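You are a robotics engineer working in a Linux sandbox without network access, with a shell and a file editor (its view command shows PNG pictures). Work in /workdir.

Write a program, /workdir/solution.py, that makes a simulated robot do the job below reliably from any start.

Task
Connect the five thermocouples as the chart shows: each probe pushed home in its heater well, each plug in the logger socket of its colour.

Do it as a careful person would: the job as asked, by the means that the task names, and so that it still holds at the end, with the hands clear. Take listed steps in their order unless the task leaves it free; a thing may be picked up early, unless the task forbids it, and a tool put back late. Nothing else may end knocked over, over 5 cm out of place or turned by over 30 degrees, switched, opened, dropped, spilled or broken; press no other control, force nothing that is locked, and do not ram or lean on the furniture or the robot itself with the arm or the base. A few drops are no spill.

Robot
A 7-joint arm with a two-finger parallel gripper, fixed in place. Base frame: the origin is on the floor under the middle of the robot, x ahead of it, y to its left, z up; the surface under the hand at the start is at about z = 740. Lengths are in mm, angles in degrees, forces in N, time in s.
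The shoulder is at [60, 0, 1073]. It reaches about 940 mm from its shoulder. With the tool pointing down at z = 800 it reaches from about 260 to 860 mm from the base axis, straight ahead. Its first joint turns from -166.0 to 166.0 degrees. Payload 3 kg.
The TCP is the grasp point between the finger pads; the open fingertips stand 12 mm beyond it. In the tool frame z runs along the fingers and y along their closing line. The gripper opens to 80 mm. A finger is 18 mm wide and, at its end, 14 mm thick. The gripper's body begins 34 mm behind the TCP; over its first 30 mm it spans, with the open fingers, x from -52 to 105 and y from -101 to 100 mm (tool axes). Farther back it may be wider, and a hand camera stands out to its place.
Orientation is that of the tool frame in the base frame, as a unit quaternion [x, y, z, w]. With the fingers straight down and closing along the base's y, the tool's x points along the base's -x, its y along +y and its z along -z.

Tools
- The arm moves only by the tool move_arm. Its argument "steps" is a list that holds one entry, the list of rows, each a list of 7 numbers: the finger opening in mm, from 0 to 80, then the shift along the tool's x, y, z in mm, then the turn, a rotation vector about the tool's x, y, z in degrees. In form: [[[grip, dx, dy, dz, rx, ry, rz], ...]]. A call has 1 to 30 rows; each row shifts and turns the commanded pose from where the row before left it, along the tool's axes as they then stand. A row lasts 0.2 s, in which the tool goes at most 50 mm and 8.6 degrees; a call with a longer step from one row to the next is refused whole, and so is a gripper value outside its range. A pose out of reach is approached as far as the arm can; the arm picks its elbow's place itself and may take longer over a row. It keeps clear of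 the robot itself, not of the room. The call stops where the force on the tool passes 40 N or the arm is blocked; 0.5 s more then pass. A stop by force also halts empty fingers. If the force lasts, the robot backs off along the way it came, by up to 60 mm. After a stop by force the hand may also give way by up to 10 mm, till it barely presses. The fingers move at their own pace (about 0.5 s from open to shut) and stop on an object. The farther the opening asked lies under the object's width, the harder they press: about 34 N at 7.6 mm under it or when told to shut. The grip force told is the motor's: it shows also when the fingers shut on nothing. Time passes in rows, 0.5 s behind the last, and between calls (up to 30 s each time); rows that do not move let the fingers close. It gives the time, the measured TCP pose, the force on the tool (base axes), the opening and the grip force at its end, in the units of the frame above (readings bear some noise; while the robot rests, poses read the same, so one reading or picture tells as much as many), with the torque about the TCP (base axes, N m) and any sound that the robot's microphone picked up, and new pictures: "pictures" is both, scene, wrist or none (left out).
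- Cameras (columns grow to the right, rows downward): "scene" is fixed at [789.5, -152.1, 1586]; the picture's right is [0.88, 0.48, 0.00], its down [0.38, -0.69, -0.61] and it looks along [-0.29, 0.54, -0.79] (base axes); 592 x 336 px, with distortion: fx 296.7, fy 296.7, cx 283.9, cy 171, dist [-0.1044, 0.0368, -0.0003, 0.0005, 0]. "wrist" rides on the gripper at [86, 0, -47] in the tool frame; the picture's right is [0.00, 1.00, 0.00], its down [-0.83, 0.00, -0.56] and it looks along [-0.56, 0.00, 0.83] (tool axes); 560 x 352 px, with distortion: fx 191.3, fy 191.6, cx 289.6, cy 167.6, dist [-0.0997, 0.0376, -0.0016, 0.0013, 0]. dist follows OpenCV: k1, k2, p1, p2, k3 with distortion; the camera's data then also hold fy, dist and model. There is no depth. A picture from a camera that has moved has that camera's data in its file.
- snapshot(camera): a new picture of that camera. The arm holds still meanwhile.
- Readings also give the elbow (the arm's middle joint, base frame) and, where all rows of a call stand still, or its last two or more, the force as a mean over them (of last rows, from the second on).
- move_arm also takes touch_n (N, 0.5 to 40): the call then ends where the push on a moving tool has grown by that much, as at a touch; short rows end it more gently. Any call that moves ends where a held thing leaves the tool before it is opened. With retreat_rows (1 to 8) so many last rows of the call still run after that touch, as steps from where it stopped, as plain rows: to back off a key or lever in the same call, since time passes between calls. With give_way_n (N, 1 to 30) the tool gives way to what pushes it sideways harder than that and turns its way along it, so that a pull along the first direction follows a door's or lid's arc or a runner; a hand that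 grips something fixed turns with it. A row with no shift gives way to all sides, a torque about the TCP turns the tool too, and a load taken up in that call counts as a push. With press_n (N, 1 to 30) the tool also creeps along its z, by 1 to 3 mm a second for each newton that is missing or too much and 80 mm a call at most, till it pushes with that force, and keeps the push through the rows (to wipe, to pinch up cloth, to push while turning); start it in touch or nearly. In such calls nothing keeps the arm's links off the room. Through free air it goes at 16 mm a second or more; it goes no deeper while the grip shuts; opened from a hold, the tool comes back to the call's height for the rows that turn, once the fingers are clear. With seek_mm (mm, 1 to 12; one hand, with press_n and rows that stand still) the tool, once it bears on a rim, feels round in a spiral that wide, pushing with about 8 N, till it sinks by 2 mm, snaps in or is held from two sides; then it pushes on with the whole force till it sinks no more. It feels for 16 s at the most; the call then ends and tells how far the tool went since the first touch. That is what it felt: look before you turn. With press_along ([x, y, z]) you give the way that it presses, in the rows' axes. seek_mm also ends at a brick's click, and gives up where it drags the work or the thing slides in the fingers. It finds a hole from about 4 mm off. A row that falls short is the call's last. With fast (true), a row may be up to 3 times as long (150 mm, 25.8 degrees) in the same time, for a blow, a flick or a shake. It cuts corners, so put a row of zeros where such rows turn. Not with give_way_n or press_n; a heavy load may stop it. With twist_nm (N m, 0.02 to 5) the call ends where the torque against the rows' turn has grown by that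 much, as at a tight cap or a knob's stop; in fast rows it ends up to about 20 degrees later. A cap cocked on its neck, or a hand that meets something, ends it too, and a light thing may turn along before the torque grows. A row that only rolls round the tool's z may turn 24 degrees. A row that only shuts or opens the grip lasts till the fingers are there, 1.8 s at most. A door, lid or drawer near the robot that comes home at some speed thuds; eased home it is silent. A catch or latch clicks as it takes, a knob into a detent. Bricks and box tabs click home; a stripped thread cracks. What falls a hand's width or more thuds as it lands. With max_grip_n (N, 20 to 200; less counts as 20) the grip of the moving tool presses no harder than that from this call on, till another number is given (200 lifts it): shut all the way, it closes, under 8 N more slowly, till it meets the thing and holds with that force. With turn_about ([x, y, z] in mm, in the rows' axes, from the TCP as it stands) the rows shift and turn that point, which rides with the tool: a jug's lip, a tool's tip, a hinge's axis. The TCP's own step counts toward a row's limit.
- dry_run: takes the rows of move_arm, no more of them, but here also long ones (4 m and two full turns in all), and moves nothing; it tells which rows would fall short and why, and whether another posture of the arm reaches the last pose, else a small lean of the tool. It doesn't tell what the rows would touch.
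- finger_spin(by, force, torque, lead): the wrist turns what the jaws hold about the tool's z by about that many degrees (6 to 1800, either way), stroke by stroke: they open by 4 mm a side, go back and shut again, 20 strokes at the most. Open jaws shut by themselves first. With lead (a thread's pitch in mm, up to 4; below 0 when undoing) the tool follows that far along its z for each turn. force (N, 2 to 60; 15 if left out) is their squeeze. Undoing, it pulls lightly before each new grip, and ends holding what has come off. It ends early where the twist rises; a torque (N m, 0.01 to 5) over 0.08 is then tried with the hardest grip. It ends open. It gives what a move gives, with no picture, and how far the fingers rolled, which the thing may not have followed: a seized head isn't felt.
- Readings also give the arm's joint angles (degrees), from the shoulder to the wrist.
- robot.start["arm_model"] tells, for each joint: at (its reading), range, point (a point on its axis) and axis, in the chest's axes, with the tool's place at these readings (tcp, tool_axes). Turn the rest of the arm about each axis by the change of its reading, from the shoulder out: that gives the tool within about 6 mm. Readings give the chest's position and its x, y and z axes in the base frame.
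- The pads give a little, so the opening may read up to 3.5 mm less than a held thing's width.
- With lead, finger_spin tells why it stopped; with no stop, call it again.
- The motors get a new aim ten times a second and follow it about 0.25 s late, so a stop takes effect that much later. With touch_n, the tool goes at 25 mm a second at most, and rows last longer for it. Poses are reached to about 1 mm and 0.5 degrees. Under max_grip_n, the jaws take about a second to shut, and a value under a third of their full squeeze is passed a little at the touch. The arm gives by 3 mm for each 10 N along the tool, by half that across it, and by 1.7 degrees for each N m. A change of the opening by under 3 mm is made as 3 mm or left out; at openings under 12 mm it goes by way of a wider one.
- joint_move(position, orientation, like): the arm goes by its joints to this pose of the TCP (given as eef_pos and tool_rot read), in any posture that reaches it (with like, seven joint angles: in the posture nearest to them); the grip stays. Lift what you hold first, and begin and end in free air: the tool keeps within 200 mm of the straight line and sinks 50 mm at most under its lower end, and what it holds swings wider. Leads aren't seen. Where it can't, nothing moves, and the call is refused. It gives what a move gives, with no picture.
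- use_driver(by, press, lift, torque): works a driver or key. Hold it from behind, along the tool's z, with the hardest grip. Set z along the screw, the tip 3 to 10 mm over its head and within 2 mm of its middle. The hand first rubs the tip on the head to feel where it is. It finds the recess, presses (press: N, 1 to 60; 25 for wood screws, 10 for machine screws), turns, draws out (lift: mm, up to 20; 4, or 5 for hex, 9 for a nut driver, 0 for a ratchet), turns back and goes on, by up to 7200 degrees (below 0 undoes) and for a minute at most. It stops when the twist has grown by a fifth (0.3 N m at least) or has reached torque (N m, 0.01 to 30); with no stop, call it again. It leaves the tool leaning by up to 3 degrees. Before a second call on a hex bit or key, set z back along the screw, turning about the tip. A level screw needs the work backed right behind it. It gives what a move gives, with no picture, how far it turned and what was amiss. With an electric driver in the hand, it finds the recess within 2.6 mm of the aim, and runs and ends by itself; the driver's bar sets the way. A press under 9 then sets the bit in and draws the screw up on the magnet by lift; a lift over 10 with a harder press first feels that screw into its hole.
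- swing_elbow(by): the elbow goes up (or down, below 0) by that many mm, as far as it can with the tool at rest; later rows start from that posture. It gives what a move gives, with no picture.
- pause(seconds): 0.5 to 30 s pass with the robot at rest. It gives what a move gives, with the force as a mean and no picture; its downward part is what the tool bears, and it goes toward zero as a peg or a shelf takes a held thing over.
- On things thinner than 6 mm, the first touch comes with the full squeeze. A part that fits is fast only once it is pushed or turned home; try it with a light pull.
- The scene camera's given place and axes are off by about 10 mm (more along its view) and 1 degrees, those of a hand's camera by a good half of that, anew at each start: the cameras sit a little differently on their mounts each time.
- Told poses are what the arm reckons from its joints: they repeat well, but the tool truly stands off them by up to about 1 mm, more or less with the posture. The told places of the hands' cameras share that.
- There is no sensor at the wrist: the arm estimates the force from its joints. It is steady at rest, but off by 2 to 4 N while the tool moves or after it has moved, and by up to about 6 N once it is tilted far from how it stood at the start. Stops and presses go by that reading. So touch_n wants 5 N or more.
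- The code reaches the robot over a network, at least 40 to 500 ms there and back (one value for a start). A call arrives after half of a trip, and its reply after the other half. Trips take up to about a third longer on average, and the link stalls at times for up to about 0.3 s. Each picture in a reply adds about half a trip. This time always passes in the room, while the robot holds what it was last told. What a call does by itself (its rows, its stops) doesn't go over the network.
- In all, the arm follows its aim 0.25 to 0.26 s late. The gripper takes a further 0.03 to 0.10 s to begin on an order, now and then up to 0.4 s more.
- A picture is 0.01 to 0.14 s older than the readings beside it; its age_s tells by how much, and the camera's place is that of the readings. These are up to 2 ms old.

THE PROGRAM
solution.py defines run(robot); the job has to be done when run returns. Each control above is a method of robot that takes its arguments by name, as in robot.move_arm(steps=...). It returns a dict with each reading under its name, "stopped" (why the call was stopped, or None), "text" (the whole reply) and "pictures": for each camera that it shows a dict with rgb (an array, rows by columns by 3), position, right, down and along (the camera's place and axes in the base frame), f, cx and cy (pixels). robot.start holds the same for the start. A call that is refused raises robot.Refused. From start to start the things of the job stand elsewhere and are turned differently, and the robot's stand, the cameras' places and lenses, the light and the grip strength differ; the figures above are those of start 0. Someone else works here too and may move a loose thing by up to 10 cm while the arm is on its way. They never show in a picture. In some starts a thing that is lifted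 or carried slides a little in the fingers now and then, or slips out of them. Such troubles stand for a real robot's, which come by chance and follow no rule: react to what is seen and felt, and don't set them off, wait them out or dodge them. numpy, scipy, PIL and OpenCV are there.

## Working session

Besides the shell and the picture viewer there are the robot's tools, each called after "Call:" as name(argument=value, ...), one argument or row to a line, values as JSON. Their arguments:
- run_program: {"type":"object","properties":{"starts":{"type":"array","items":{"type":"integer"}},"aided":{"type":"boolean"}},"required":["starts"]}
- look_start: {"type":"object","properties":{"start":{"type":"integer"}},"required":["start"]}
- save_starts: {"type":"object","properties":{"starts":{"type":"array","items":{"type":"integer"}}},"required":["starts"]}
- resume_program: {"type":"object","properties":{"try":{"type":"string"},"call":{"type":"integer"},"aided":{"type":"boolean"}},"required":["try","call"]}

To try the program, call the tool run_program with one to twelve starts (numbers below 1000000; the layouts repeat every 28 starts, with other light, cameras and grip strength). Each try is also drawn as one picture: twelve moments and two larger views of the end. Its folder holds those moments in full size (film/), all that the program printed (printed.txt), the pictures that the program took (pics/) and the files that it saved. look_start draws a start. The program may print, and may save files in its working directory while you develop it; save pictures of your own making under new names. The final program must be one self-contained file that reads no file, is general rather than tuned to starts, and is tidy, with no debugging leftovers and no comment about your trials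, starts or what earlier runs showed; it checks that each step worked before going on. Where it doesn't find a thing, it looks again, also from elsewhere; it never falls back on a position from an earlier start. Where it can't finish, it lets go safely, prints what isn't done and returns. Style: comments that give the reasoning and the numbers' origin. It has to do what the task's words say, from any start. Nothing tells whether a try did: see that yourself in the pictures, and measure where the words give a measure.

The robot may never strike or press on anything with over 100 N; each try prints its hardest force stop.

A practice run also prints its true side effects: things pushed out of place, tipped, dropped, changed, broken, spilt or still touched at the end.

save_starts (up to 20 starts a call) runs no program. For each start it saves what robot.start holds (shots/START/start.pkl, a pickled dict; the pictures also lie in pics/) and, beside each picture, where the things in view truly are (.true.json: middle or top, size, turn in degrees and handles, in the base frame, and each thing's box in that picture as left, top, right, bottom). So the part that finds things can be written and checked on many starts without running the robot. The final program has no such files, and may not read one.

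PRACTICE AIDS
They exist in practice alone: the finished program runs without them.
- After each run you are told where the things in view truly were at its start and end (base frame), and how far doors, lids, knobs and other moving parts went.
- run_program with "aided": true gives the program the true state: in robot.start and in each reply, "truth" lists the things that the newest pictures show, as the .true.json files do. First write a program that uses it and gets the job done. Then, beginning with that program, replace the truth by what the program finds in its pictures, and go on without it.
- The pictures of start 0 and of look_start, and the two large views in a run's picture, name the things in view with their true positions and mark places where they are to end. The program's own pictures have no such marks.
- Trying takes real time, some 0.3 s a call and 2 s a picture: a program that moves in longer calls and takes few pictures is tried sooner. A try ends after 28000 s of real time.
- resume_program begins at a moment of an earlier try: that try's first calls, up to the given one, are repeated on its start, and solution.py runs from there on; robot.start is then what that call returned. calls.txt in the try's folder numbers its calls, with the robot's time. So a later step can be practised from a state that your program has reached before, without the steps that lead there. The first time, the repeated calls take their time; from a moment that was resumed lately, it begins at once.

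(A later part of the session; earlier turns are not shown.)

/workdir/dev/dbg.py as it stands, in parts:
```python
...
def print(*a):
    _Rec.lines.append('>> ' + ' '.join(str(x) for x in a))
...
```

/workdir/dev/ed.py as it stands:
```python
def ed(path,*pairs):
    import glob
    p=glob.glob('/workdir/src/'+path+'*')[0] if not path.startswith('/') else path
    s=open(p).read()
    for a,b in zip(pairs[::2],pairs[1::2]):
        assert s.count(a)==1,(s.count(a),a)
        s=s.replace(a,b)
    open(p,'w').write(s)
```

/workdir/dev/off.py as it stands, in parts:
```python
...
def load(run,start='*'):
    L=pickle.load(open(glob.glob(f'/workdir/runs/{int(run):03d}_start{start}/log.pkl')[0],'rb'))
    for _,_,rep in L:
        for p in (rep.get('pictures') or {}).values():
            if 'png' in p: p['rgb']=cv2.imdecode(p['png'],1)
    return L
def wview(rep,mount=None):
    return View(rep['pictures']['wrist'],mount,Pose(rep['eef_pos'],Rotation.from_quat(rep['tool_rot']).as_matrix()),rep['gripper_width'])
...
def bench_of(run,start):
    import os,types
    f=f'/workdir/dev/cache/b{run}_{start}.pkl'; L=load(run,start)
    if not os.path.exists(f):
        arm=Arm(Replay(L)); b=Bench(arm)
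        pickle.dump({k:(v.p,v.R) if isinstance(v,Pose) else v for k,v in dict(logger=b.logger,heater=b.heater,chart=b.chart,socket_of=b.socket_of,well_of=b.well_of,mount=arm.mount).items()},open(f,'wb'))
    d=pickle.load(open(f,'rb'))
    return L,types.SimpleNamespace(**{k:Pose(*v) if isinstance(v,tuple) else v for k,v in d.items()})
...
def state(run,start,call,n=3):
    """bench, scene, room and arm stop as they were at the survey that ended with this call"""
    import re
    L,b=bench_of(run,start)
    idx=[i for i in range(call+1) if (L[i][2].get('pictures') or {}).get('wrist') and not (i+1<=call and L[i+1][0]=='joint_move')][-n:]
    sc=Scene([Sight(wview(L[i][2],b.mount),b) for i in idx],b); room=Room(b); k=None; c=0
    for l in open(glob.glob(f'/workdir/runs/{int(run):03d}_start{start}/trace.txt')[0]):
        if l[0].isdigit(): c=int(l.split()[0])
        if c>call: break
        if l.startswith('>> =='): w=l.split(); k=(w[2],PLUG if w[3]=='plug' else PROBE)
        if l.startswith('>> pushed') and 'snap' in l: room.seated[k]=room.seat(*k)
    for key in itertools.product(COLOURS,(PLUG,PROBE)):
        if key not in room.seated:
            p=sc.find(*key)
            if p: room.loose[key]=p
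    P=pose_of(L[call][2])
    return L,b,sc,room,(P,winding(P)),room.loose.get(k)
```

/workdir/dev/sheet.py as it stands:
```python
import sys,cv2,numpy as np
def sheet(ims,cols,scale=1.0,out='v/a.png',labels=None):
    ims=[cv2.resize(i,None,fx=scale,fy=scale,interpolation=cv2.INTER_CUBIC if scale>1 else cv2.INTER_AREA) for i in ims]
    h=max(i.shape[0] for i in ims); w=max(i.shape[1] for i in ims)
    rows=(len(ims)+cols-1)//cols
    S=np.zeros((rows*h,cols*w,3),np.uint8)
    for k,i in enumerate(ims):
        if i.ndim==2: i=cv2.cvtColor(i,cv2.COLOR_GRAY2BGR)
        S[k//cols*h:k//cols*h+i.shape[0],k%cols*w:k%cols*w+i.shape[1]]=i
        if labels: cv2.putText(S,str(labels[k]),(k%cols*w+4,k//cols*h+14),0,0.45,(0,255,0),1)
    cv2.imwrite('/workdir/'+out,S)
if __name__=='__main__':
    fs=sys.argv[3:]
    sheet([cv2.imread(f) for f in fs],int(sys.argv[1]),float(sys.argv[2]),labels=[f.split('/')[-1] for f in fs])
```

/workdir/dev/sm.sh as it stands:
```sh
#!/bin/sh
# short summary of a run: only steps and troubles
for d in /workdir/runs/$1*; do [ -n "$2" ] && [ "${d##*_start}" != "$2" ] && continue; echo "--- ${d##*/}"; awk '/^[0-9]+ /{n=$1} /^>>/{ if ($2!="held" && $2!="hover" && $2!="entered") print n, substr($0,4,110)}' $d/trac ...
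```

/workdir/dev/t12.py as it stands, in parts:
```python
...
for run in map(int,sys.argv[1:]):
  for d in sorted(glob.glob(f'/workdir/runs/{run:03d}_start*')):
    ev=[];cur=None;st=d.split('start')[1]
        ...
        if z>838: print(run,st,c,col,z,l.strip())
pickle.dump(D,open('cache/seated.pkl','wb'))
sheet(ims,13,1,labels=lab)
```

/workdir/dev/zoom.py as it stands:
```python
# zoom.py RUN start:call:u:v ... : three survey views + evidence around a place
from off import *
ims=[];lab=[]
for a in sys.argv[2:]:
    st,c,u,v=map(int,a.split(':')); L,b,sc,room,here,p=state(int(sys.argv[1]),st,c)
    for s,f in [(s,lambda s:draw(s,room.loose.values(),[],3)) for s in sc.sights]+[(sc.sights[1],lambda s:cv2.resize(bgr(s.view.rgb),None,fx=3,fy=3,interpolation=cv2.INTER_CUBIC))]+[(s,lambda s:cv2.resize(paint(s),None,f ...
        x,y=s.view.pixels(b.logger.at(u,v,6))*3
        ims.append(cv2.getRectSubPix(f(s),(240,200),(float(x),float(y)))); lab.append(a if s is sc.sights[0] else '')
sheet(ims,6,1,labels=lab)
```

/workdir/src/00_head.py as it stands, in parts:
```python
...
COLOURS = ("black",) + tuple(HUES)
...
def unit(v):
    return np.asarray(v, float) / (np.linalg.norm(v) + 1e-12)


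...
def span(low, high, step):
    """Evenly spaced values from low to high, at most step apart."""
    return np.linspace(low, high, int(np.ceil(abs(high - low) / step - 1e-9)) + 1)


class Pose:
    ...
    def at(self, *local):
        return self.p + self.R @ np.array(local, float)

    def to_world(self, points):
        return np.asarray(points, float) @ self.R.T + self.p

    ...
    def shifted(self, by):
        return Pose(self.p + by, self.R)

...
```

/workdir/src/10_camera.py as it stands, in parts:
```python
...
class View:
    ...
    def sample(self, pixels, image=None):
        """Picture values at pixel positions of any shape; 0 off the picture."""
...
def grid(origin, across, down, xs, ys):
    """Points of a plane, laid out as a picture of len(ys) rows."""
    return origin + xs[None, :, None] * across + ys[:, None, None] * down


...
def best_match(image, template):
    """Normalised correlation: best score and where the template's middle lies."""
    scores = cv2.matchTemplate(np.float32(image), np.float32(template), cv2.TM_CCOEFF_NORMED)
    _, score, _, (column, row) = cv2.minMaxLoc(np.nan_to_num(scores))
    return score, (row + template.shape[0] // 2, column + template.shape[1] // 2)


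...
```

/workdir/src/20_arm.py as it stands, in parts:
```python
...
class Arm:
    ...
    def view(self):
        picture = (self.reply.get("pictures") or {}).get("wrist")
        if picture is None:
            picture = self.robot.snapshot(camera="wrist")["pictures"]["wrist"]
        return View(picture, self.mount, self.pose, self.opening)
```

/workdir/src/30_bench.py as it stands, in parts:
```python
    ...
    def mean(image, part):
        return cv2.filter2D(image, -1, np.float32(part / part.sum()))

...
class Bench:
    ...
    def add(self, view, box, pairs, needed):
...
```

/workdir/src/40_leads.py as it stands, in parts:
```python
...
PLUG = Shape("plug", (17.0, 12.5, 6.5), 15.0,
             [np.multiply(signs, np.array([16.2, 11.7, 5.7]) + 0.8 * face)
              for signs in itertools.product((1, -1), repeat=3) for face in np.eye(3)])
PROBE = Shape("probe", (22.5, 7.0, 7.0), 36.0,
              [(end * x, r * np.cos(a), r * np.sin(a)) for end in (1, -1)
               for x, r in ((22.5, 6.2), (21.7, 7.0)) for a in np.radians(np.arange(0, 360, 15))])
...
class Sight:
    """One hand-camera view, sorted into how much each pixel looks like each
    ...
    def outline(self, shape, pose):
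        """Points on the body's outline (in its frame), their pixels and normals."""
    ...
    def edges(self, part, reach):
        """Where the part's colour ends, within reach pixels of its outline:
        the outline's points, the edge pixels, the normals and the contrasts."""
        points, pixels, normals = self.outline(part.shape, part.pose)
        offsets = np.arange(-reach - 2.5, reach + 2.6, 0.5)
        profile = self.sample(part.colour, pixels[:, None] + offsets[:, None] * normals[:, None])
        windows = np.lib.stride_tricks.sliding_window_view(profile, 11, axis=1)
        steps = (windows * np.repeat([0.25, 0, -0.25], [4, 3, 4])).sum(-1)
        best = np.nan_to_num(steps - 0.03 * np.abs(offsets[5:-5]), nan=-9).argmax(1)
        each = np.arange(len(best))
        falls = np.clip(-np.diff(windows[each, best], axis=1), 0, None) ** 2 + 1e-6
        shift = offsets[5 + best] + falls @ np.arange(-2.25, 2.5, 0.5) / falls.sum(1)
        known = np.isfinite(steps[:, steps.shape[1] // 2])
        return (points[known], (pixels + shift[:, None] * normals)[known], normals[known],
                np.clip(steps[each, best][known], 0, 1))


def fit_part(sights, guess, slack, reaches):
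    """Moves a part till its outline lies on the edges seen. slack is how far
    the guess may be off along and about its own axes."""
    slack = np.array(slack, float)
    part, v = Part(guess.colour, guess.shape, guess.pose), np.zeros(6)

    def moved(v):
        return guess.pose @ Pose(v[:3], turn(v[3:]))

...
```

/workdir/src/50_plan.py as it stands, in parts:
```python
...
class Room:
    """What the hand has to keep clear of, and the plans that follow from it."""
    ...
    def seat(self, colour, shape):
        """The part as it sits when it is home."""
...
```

View /workdir/v/a.png

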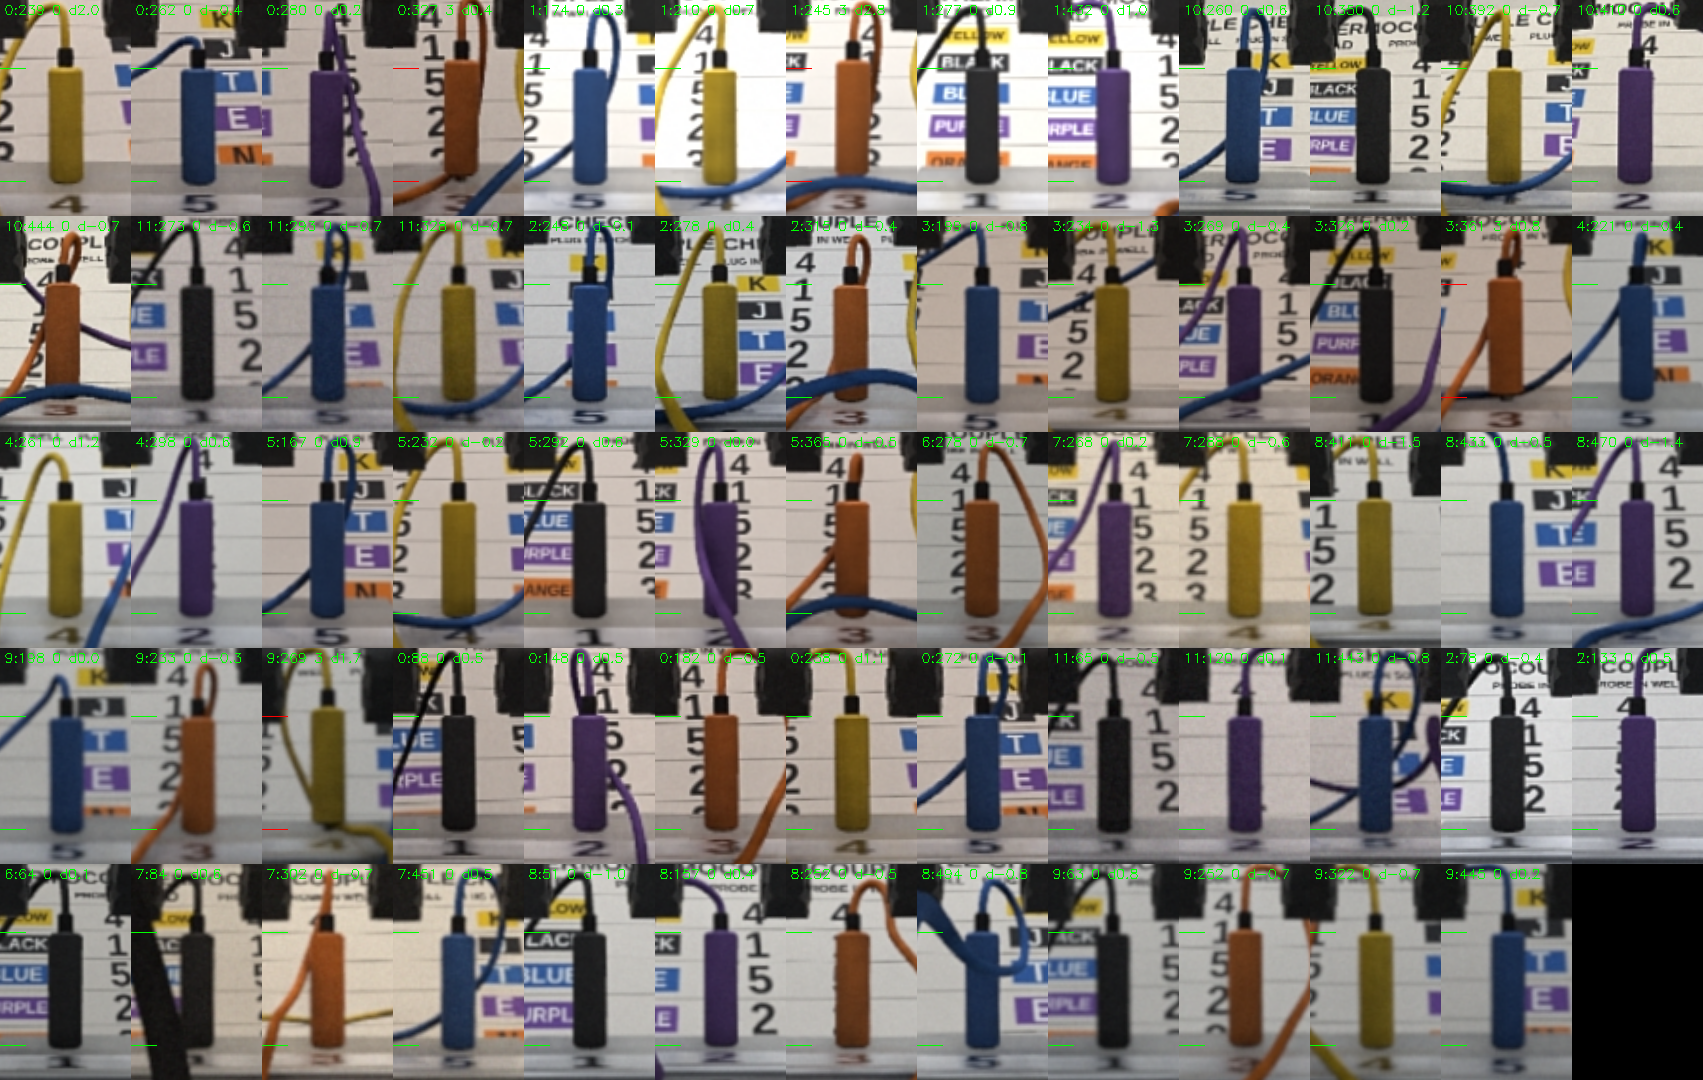

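```bash
cd /workdir/dev; python3 - <<'E'
from ed import ed
ed('40','''def fit_part(sights''','''    def standing_out(self, seat):
        """How far a part stands out of its seat; None if it is not seen there.
        Its colour is sampled on the spot, as it may be in the hand's shadow."""
        pose, shades = seat.pose, np.log(self.view.rgb + 25)
        own = np.median(self.view.at(pose.to_world(0.7 * seat.shape.corners), shades), 0)
        unlike = np.clip(np.linalg.norm(shades - own, axis=-1), 0, 1)
        sideways = unit(np.cross(pose.x, pose.p - self.view.pose.p))
        scores = []
        for out, aside in itertools.product(span(-2, 0.8 * seat.shape.nose, 0.25), span(-2, 2, 1)):
            _, pixels, normals = self.outline(seat.shape, pose.shifted(aside * sideways - out * pose.x))
            inside, outside = (self.view.sample(pixels + k * normals, unlike).mean() for k in (-1, 1))
            scores.append((outside - inside, out))
        score, out = max(scores)
        self.score = score
        return float(out) if score > 0.2 else None


def fit_part(sights''','''                np.clip(steps[each, best][known], 0, 1))


''','''                np.clip(steps[each, best][known], 0, 1))

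''')
E
cat > t13.py <<'E'
from off import *
R=[]
for run in map(int,sys.argv[1:]):
  for d in sorted(glob.glob(f'/workdir/runs/{run:03d}_start*')):
    ev=[];cur=None;st=d.split('start')[1]
    for l in open(d+'/trace.txt'):
        if l[0].isdigit(): c=int(l.split()[0])
        elif l.startswith('>> =='): w=l.split(); cur=(w[2],w[3])
        elif l.startswith('>> pushed') and 'snap' in l: ev.append((c,cur[0],PROBE if cur[1]=='probe' else PLUG))
    if not ev: continue
    L,b=bench_of(run,st); room=Room(b); done=set()
    for c,col,sh in ev:
        done.add((col,sh))
        z=max([t['centre'][2] for t in L[c+2][2]['truth'] if sh.name in t['name'] and np.linalg.norm(np.subtract(t['centre'],L[c][2]['eef_pos'])[:2])<20] or [0])
        s=Sight(wview(L[c+2][2],b.mount),b); o=s.standing_out(room.seat(col,sh)); R.append((sh.name,col,z,o,s.score,f'{run}:{st}:{c}'))
        for k in COLOURS:
            if (k,sh) not in done and np.linalg.norm(room.seat(k,sh).pose.p-room.seat(col,sh).pose.p)<50: o=s.standing_out(room.seat(k,sh)); R.append((sh.name,'empty',0,o,s.score,f'{run}:{st}:{c}'))
for sh in('plug','probe'):
    for col in COLOURS+('empty',):
        for z in sorted({r[2] for r in R if r[:2]==(sh,col)}):
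            E=[r for r in R if r[:3]==(sh,col,z)]; o=[r[3] for r in E if r[3] is not None]; sc=[r[4] for r in E]
            print(sh,col,z,len(E),len(o),'out',np.round(np.percentile(o or [0],[0,50,100]),1),'score',np.round(np.percentile(sc,[0,50,100]),2))
E
time python3 t13.py 14 13
```

```text
plug black 776.0 15 15 out [-1.2 -0.8  0. ] score [0.24 0.4  0.45]
plug yellow 776.0 16 15 out [-1.5 -0.2  0.2] score [0.19 0.28 0.45]
plug orange 776.0 14 14 out [-0.8 -0.1  0.2] score [0.22 0.29 0.44]
plug blue 776.0 15 15 out [-1.2 -0.2  0.5] score [0.21 0.24 0.39]
plug purple 776.0 12 2 out [-0.2  1.1  2.5] score [0.15 0.16 0.22]
plug empty 0 78 1 out [-0.5 -0.5 -0.5] score [0.04 0.09 0.21]
probe black 837.0 12 12 out [-1.8 -0.5  1.2] score [0.36 0.4  0.64]
probe yellow 837.0 12 12 out [-1.8 -1.4  1. ] score [0.35 0.43 0.53]
probe yellow 840.0 1 1 out [4.2 4.2 4.2] score [0.34 0.34 0.34]
probe orange 837.0 9 9 out [-1.8 -1.   0.5] score [0.27 0.4  0.56]
probe orange 840.0 3 3 out [1.7 2.  3. ] score [0.42 0.44 0.51]
probe blue 837.0 15 15 out [-2.  -1.  -0.3] score [0.36 0.43 0.58]
probe purple 837.0 12 12 out [-1.5 -0.8  0.2] score [0.38 0.5  0.6 ]
probe empty 0 65 1 out [3. 3. 3.] score [0.04 0.09 0.22]
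real	1m4.538s
user	1m1.321s
sys	0m1.660s
```

```bash
cd /workdir/dev; cat > t14.py <<'E'
from off import *
import os
if not os.path.exists('cache/seatviews.pkl'):
    out=[];k=None
    for run,st,c,col,z in pickle.load(open('cache/seated.pkl','rb')):
        if k!=(run,st): L,b=bench_of(run,st); k=(run,st)
        out.append((f'{run}:{st}:{c}',col,z,wview(L[c+2][2],b.mount),Room(b).seat(col,PROBE).pose)); out[-1][3].rgb=np.uint8(out[-1][3].rgb)
    pickle.dump(out,open('cache/seatviews.pkl','wb'))
R=[]
for tag,col,z,view,pose in pickle.load(open('cache/seatviews.pkl','rb')):
    shades=np.log(np.float32(view.rgb)+25)
    side=unit(np.cross(pose.x,pose.p-view.pose.p))
    xs,ys=span(-13,13,.25),span(-36,30,.25)
    im=view.at(grid(pose.p,side,pose.x,xs,ys),shades)
    own=np.median(im[abs(ys)<12][:,abs(xs)<4],(0,1))
    un=np.clip(np.linalg.norm(im-own,axis=-1),0,1)
    x,y=np.meshgrid(span(-10,10,.25),span(-4,12,.25))
    t=~((abs(x)<7)&(y>0)|(abs(x)<3.3)&(col=='black'))
    s,(r,c)=best_match(un[ys<-7],cv2.GaussianBlur(np.float32(t),(0,0),2))
    top=-22.5-(ys[r]-4)
    prof=un[:,abs(xs-xs[c])<3].mean(1); d=np.convolve(prof,[1]*6+[0]+[-1]*6,'same'); d[(ys<17)|(ys>28)]=-9
    R.append((col,z,top,24.3-ys[d.argmax()],s,xs[c],tag))
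for r in sorted(R): print('%s %d top %.1f bot %.1f s %.2f x %.1f %s'%r)
E
python3 t14.py | column -c 200
```

```text
bash: column: command not found
Exception ignored on flushing sys.stdout:
BrokenPipeError: [Errno 32] Broken pipe
```

```bash
cd /workdir/dev; python3 t14.py | awk '{k=$1" "$2; a[k]=a[k]" | "$4" "$6" "$8} END{for(k in a) print k, a[k]}' | sort
```

```text
black 837  | -1.8 -0.4 0.89 | -1.5 0.1 0.88 | -1.5 0.6 0.86 | -1.5 0.6 0.90 | -1.2 0.6 0.87 | -1.2 0.6 0.88 | -1.2 0.6 0.90 | -1.0 0.6 0.92 | -0.8 0.8 0.89 | -0.5 0.8 0.88 | -0.5 0.8 0.93 | -0.2 1.1 0.90
blue 837  | -1.5 -0.9 0.93 | -1.5 -0.4 0.88 | -1.5 -0.2 0.83 | -1.5 -0.2 0.87 | -1.2 -0.4 0.83 | -1.2 0.1 0.81 | -1.0 -0.2 0.85 | -1.0 0.1 0.95 | -1.0 0.3 0.86 | -0.8 0.1 0.88 | -0.8 0.1 0.91 | -0.8 0.3 0.81 | -0.8 0.3 0.87 | -0.5 0.8 0.84 | -0.2 0.3 0.85
orange 837  | -1.5 -0.4 0.88 | -1.2 -0.4 0.90 | -1.2 -0.2 0.90 | -1.0 0.1 0.92 | -0.5 0.3 0.87 | -0.2 0.6 0.92 | -0.2 0.8 0.89 | 0.0 7.3 0.94 | 0.2 0.8 0.93
orange 840  | 1.8 3.6 0.92 | 2.0 4.8 0.89 | 2.2 4.6 0.91
purple 837  | -2.0 -1.2 0.76 | -1.8 -0.2 0.81 | -1.5 -0.4 0.86 | -1.2 -0.4 0.90 | -1.2 0.1 0.91 | -1.2 0.1 0.91 | -0.8 0.3 0.90 | -0.5 -3.2 0.91 | -0.5 0.3 0.88 | -0.5 0.3 0.93 | -0.5 0.6 0.94 | 0.0 1.1 0.90
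yellow 837  | -1.5 -0.2 0.92 | -1.2 -0.4 0.92 | -1.2 -0.2 0.92 | -1.2 0.8 0.94 | -1.0 -0.4 0.92 | -1.0 0.1 0.89 | -1.0 0.8 0.91 | -0.8 0.6 0.95 | -0.8 1.8 0.95 | -0.5 1.6 0.94 | -0.2 0.6 0.95 | -0.2 0.8 0.93
yellow 840  | 2.5 4.8 0.89
```

```bash
cd /workdir/dev; grep -h "== black probe" ../runs/014_*/trace.txt | cut -c1-90 | head -30; ./sm.sh 014 5 | grep "black probe"; python3 zoom.py 14 5:198:142:156 5:204:313:-253 5:243:0:200
```

```text
>> == black probe [-18. 166.   7.] 29 0.88 free 200.0 T[0 0 0] y-16.0 t90
>> == black probe [-41. 167.   7.] -6 0.88 free 200.0 T[1 0 0] y-51.0 t90
>> == black probe [  1. 236.   7.] -22 0.88 free 200.0 T[1 1 0] y-67.0 t90
>> == black probe [ -3. 237.   7.] -57 0.85 free 200.0 T[0 1 0] y-103.0 t90
>> == black probe [-51. 233.   7.] 6 0.89 free 200.0 T[ 1 -1  0] y-39.0 t90
>> == black probe [-23. 211.   7.] 19 0.66 free 200.0 T[2 0 0] y-26.0 t90
>> == black probe [-41. 247.   7.] 16 0.86 free 200.0 T[3 0 0] y-29.0 t90
>> == black probe [ 213. -121.   16.] 112 0.52 free 200.0 T[56 56 74] y131.0 t0
>> == black probe [ 217. -115.    3.] 114 0.51 free 200.0 T[47 61 94] y131.0 t0
>> == black probe [ 213. -121.   16.] 112 0.51 free 200.0 T[58 57 74] y131.0 t0
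>> == black probe [-38. 224.   7.] 19 0.89 free 200.0 T[1 0 0] y-26.0 t90
>> == black probe [140. 156.   4.] -177 0.64 free 200.0 T[ -5 113  93] y105.0 t0
>> == black probe [130. 156.   3.] -176 0.68 free 200.0 T[-12 113  94] y105.0 t0
>> == black probe [140. 156.   7.] -177 0.67 free 200.0 T[ -5 113  90] y105.0 t0
>> == black probe [142. 157.   4.] -177 0.65 free 200.0 T[ -4 113  93] y105.0 t0
>> == black probe [142. 156.   4.] -178 0.66 free 200.0 T[ -5 113  93] y105.0 t0
>> == black probe [146. 156.   3.] -178 0.62 free 200.0 T[ -1 113  94] y105.0 t0
>> == black probe [142. 156.   4.] -177 0.64 free 200.0 T[ -4 113  93] y105.0 t0
>> == black probe [ 263. -212.    3.] -62 0.62 free 200.0 T[-187  -55   93] y-89.0 t0
>> == black probe [ 313. -253.    7.] -20 0.74 free 200.0 T[-239   97   90] y-89.0 t0
>> == black probe [ 313. -253.    4.] -21 0.71 free 200.0 T[-242   92   93] y-89.0 t0
>> == black probe [ 313. -253.    7.] -20 0.71 free 200.0 T[-240   95   90] y-89.0 t0
>> == black probe [ 313. -253.    7.] -21 0.71 free 200.0 T[-240   94   90] y-89.0 t0
>> == black probe [ 314. -253.    7.] -20 0.71 free 200.0 T[-241   96   90] y-89.0 t0
>> == black probe [ 313. -253.    3.] -21 0.71 free 200.0 T[-242   91   93] y-89.0 t0
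198 == black probe [213 -121 16] 112 0.52 free 200.0 T[56 56 74] t0
198 black probe: there is no way to take it
203 == black probe [217 -115 3] 114 0.51 free 200.0 T[47 61 94] t0
209 black probe: the fingers missed the cable
214 == black probe [213 -121 16] 112 0.51 free 200.0 T[58 57 74] t0
214 black probe: there is no way to take it
278 == black probe [-38 224 7] 19 0.89 free 200.0 T[1 0 0] t90Traceback (most recent call last):
  File "/workdir/dev/zoom.py", line 5, in <module>
    st,c,u,v=map(int,a.split(':')); L,b,sc,room,here,p=state(int(sys.argv[1]),st,c)
                                                       ~~~~~^^^^^^^^^^^^^^^^^^^^^^^
  File "/workdir/dev/off.py", line 65, in state
    P=pose_of(L[call][2])
  File "/workdir/dev/off.py", line 49, in pose_of
    def pose_of(r): return Pose(r['eef_pos'],Rotation.from_quat(r['tool_rot']).as_matrix())
                                ~^^^^^^^^^^^
KeyError: 'eef_pos'
```

View /workdir/v/a.png

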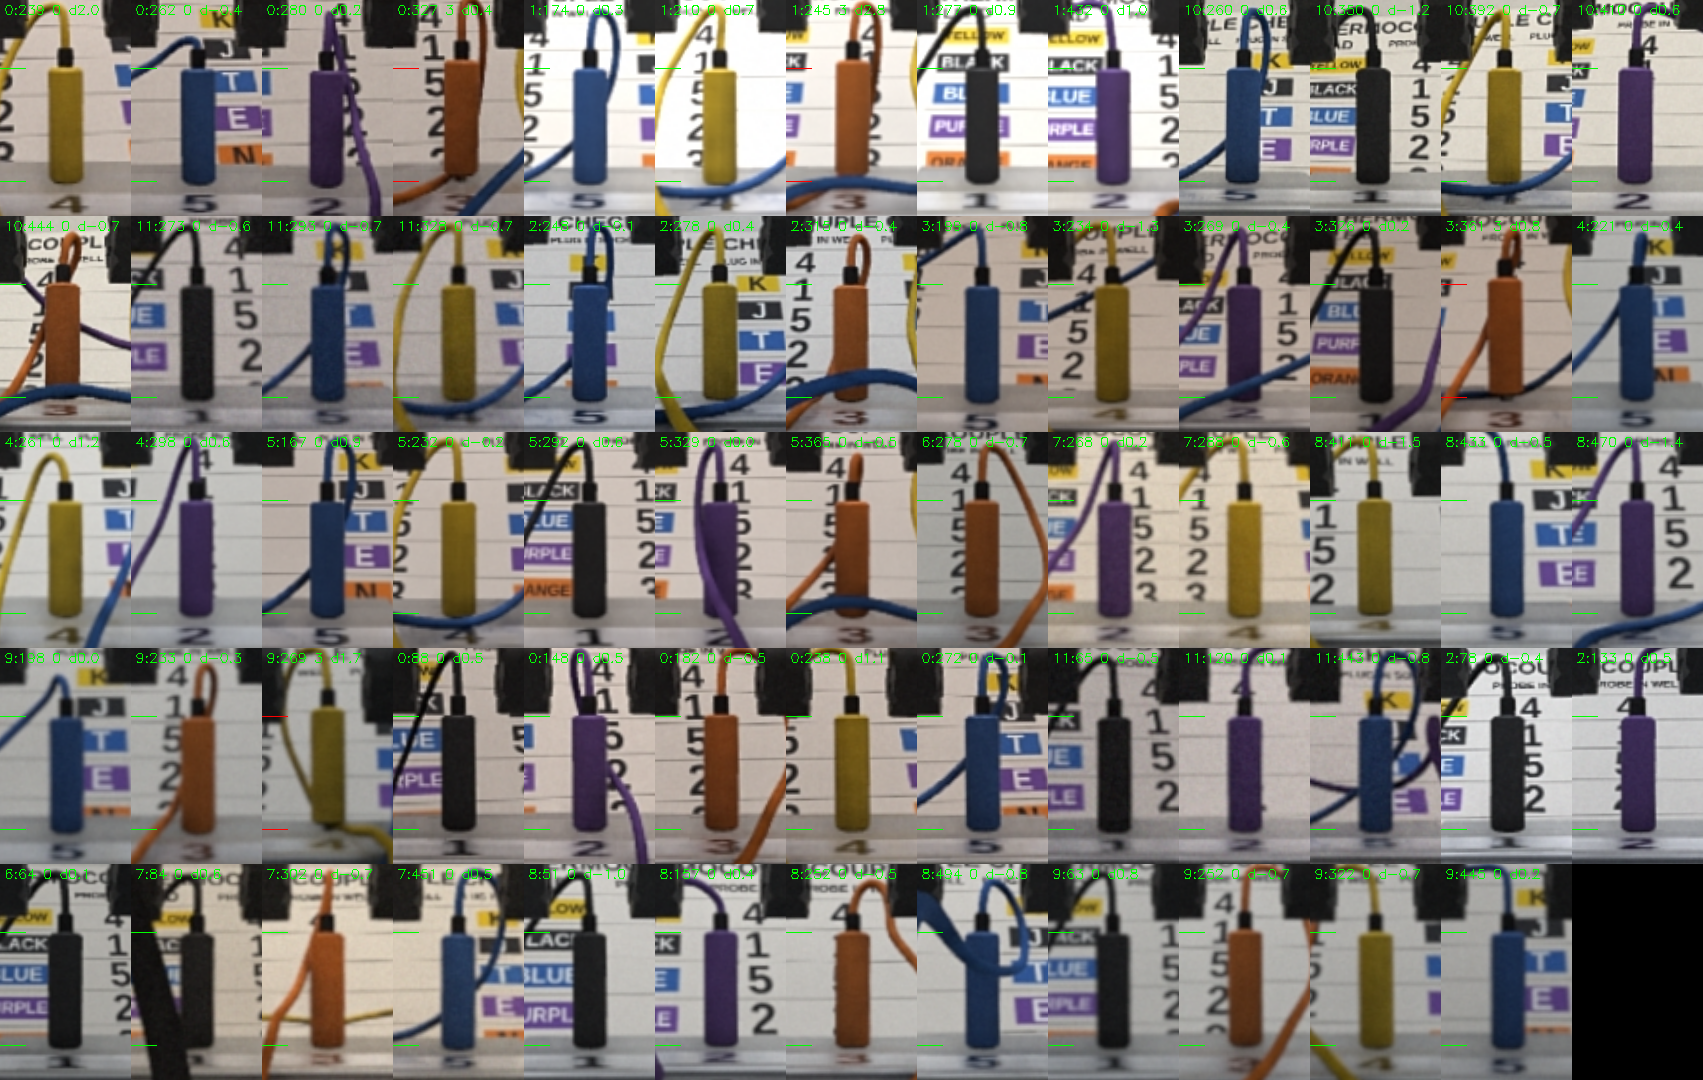

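```bash
cd /workdir/dev; sed -i 's/    P=pose_of(L\[call\]\[2\])/    P=pose_of(L[idx[-1]][2])/' off.py; for s in 6 8 9; do ./sm.sh 014 $s | grep -E "^---|== black probe" | cut -c1-60 | sed -n '1,3p;10,11p'; done
```

```text
--- 014_start6
--- 014_start8
475 == black probe [263 -212 3] -62 0.62 free 200.0 T[-187 -
480 == black probe [313 -253 7] -20 0.74 free 200.0 T[-239 9
--- 014_start9
```

```bash
cd /workdir/dev; ./sm.sh 014 7 | grep "== black probe" | cut -c1-60 | head -2; C=$(./sm.sh 014 7 | grep "== black probe" | head -1 | cut -d' ' -f1); rm -f ../v/a.png; python3 zoom.py 14 5:198:213:-121 7:$C:142:156 8:480:313:-253 5:278:-38:224
```

```text
324 == black probe [140 156 4] -177 0.64 free 200.0 T[-5 113
337 == black probe [130 156 3] -176 0.68 free 200.0 T[-12 11
```

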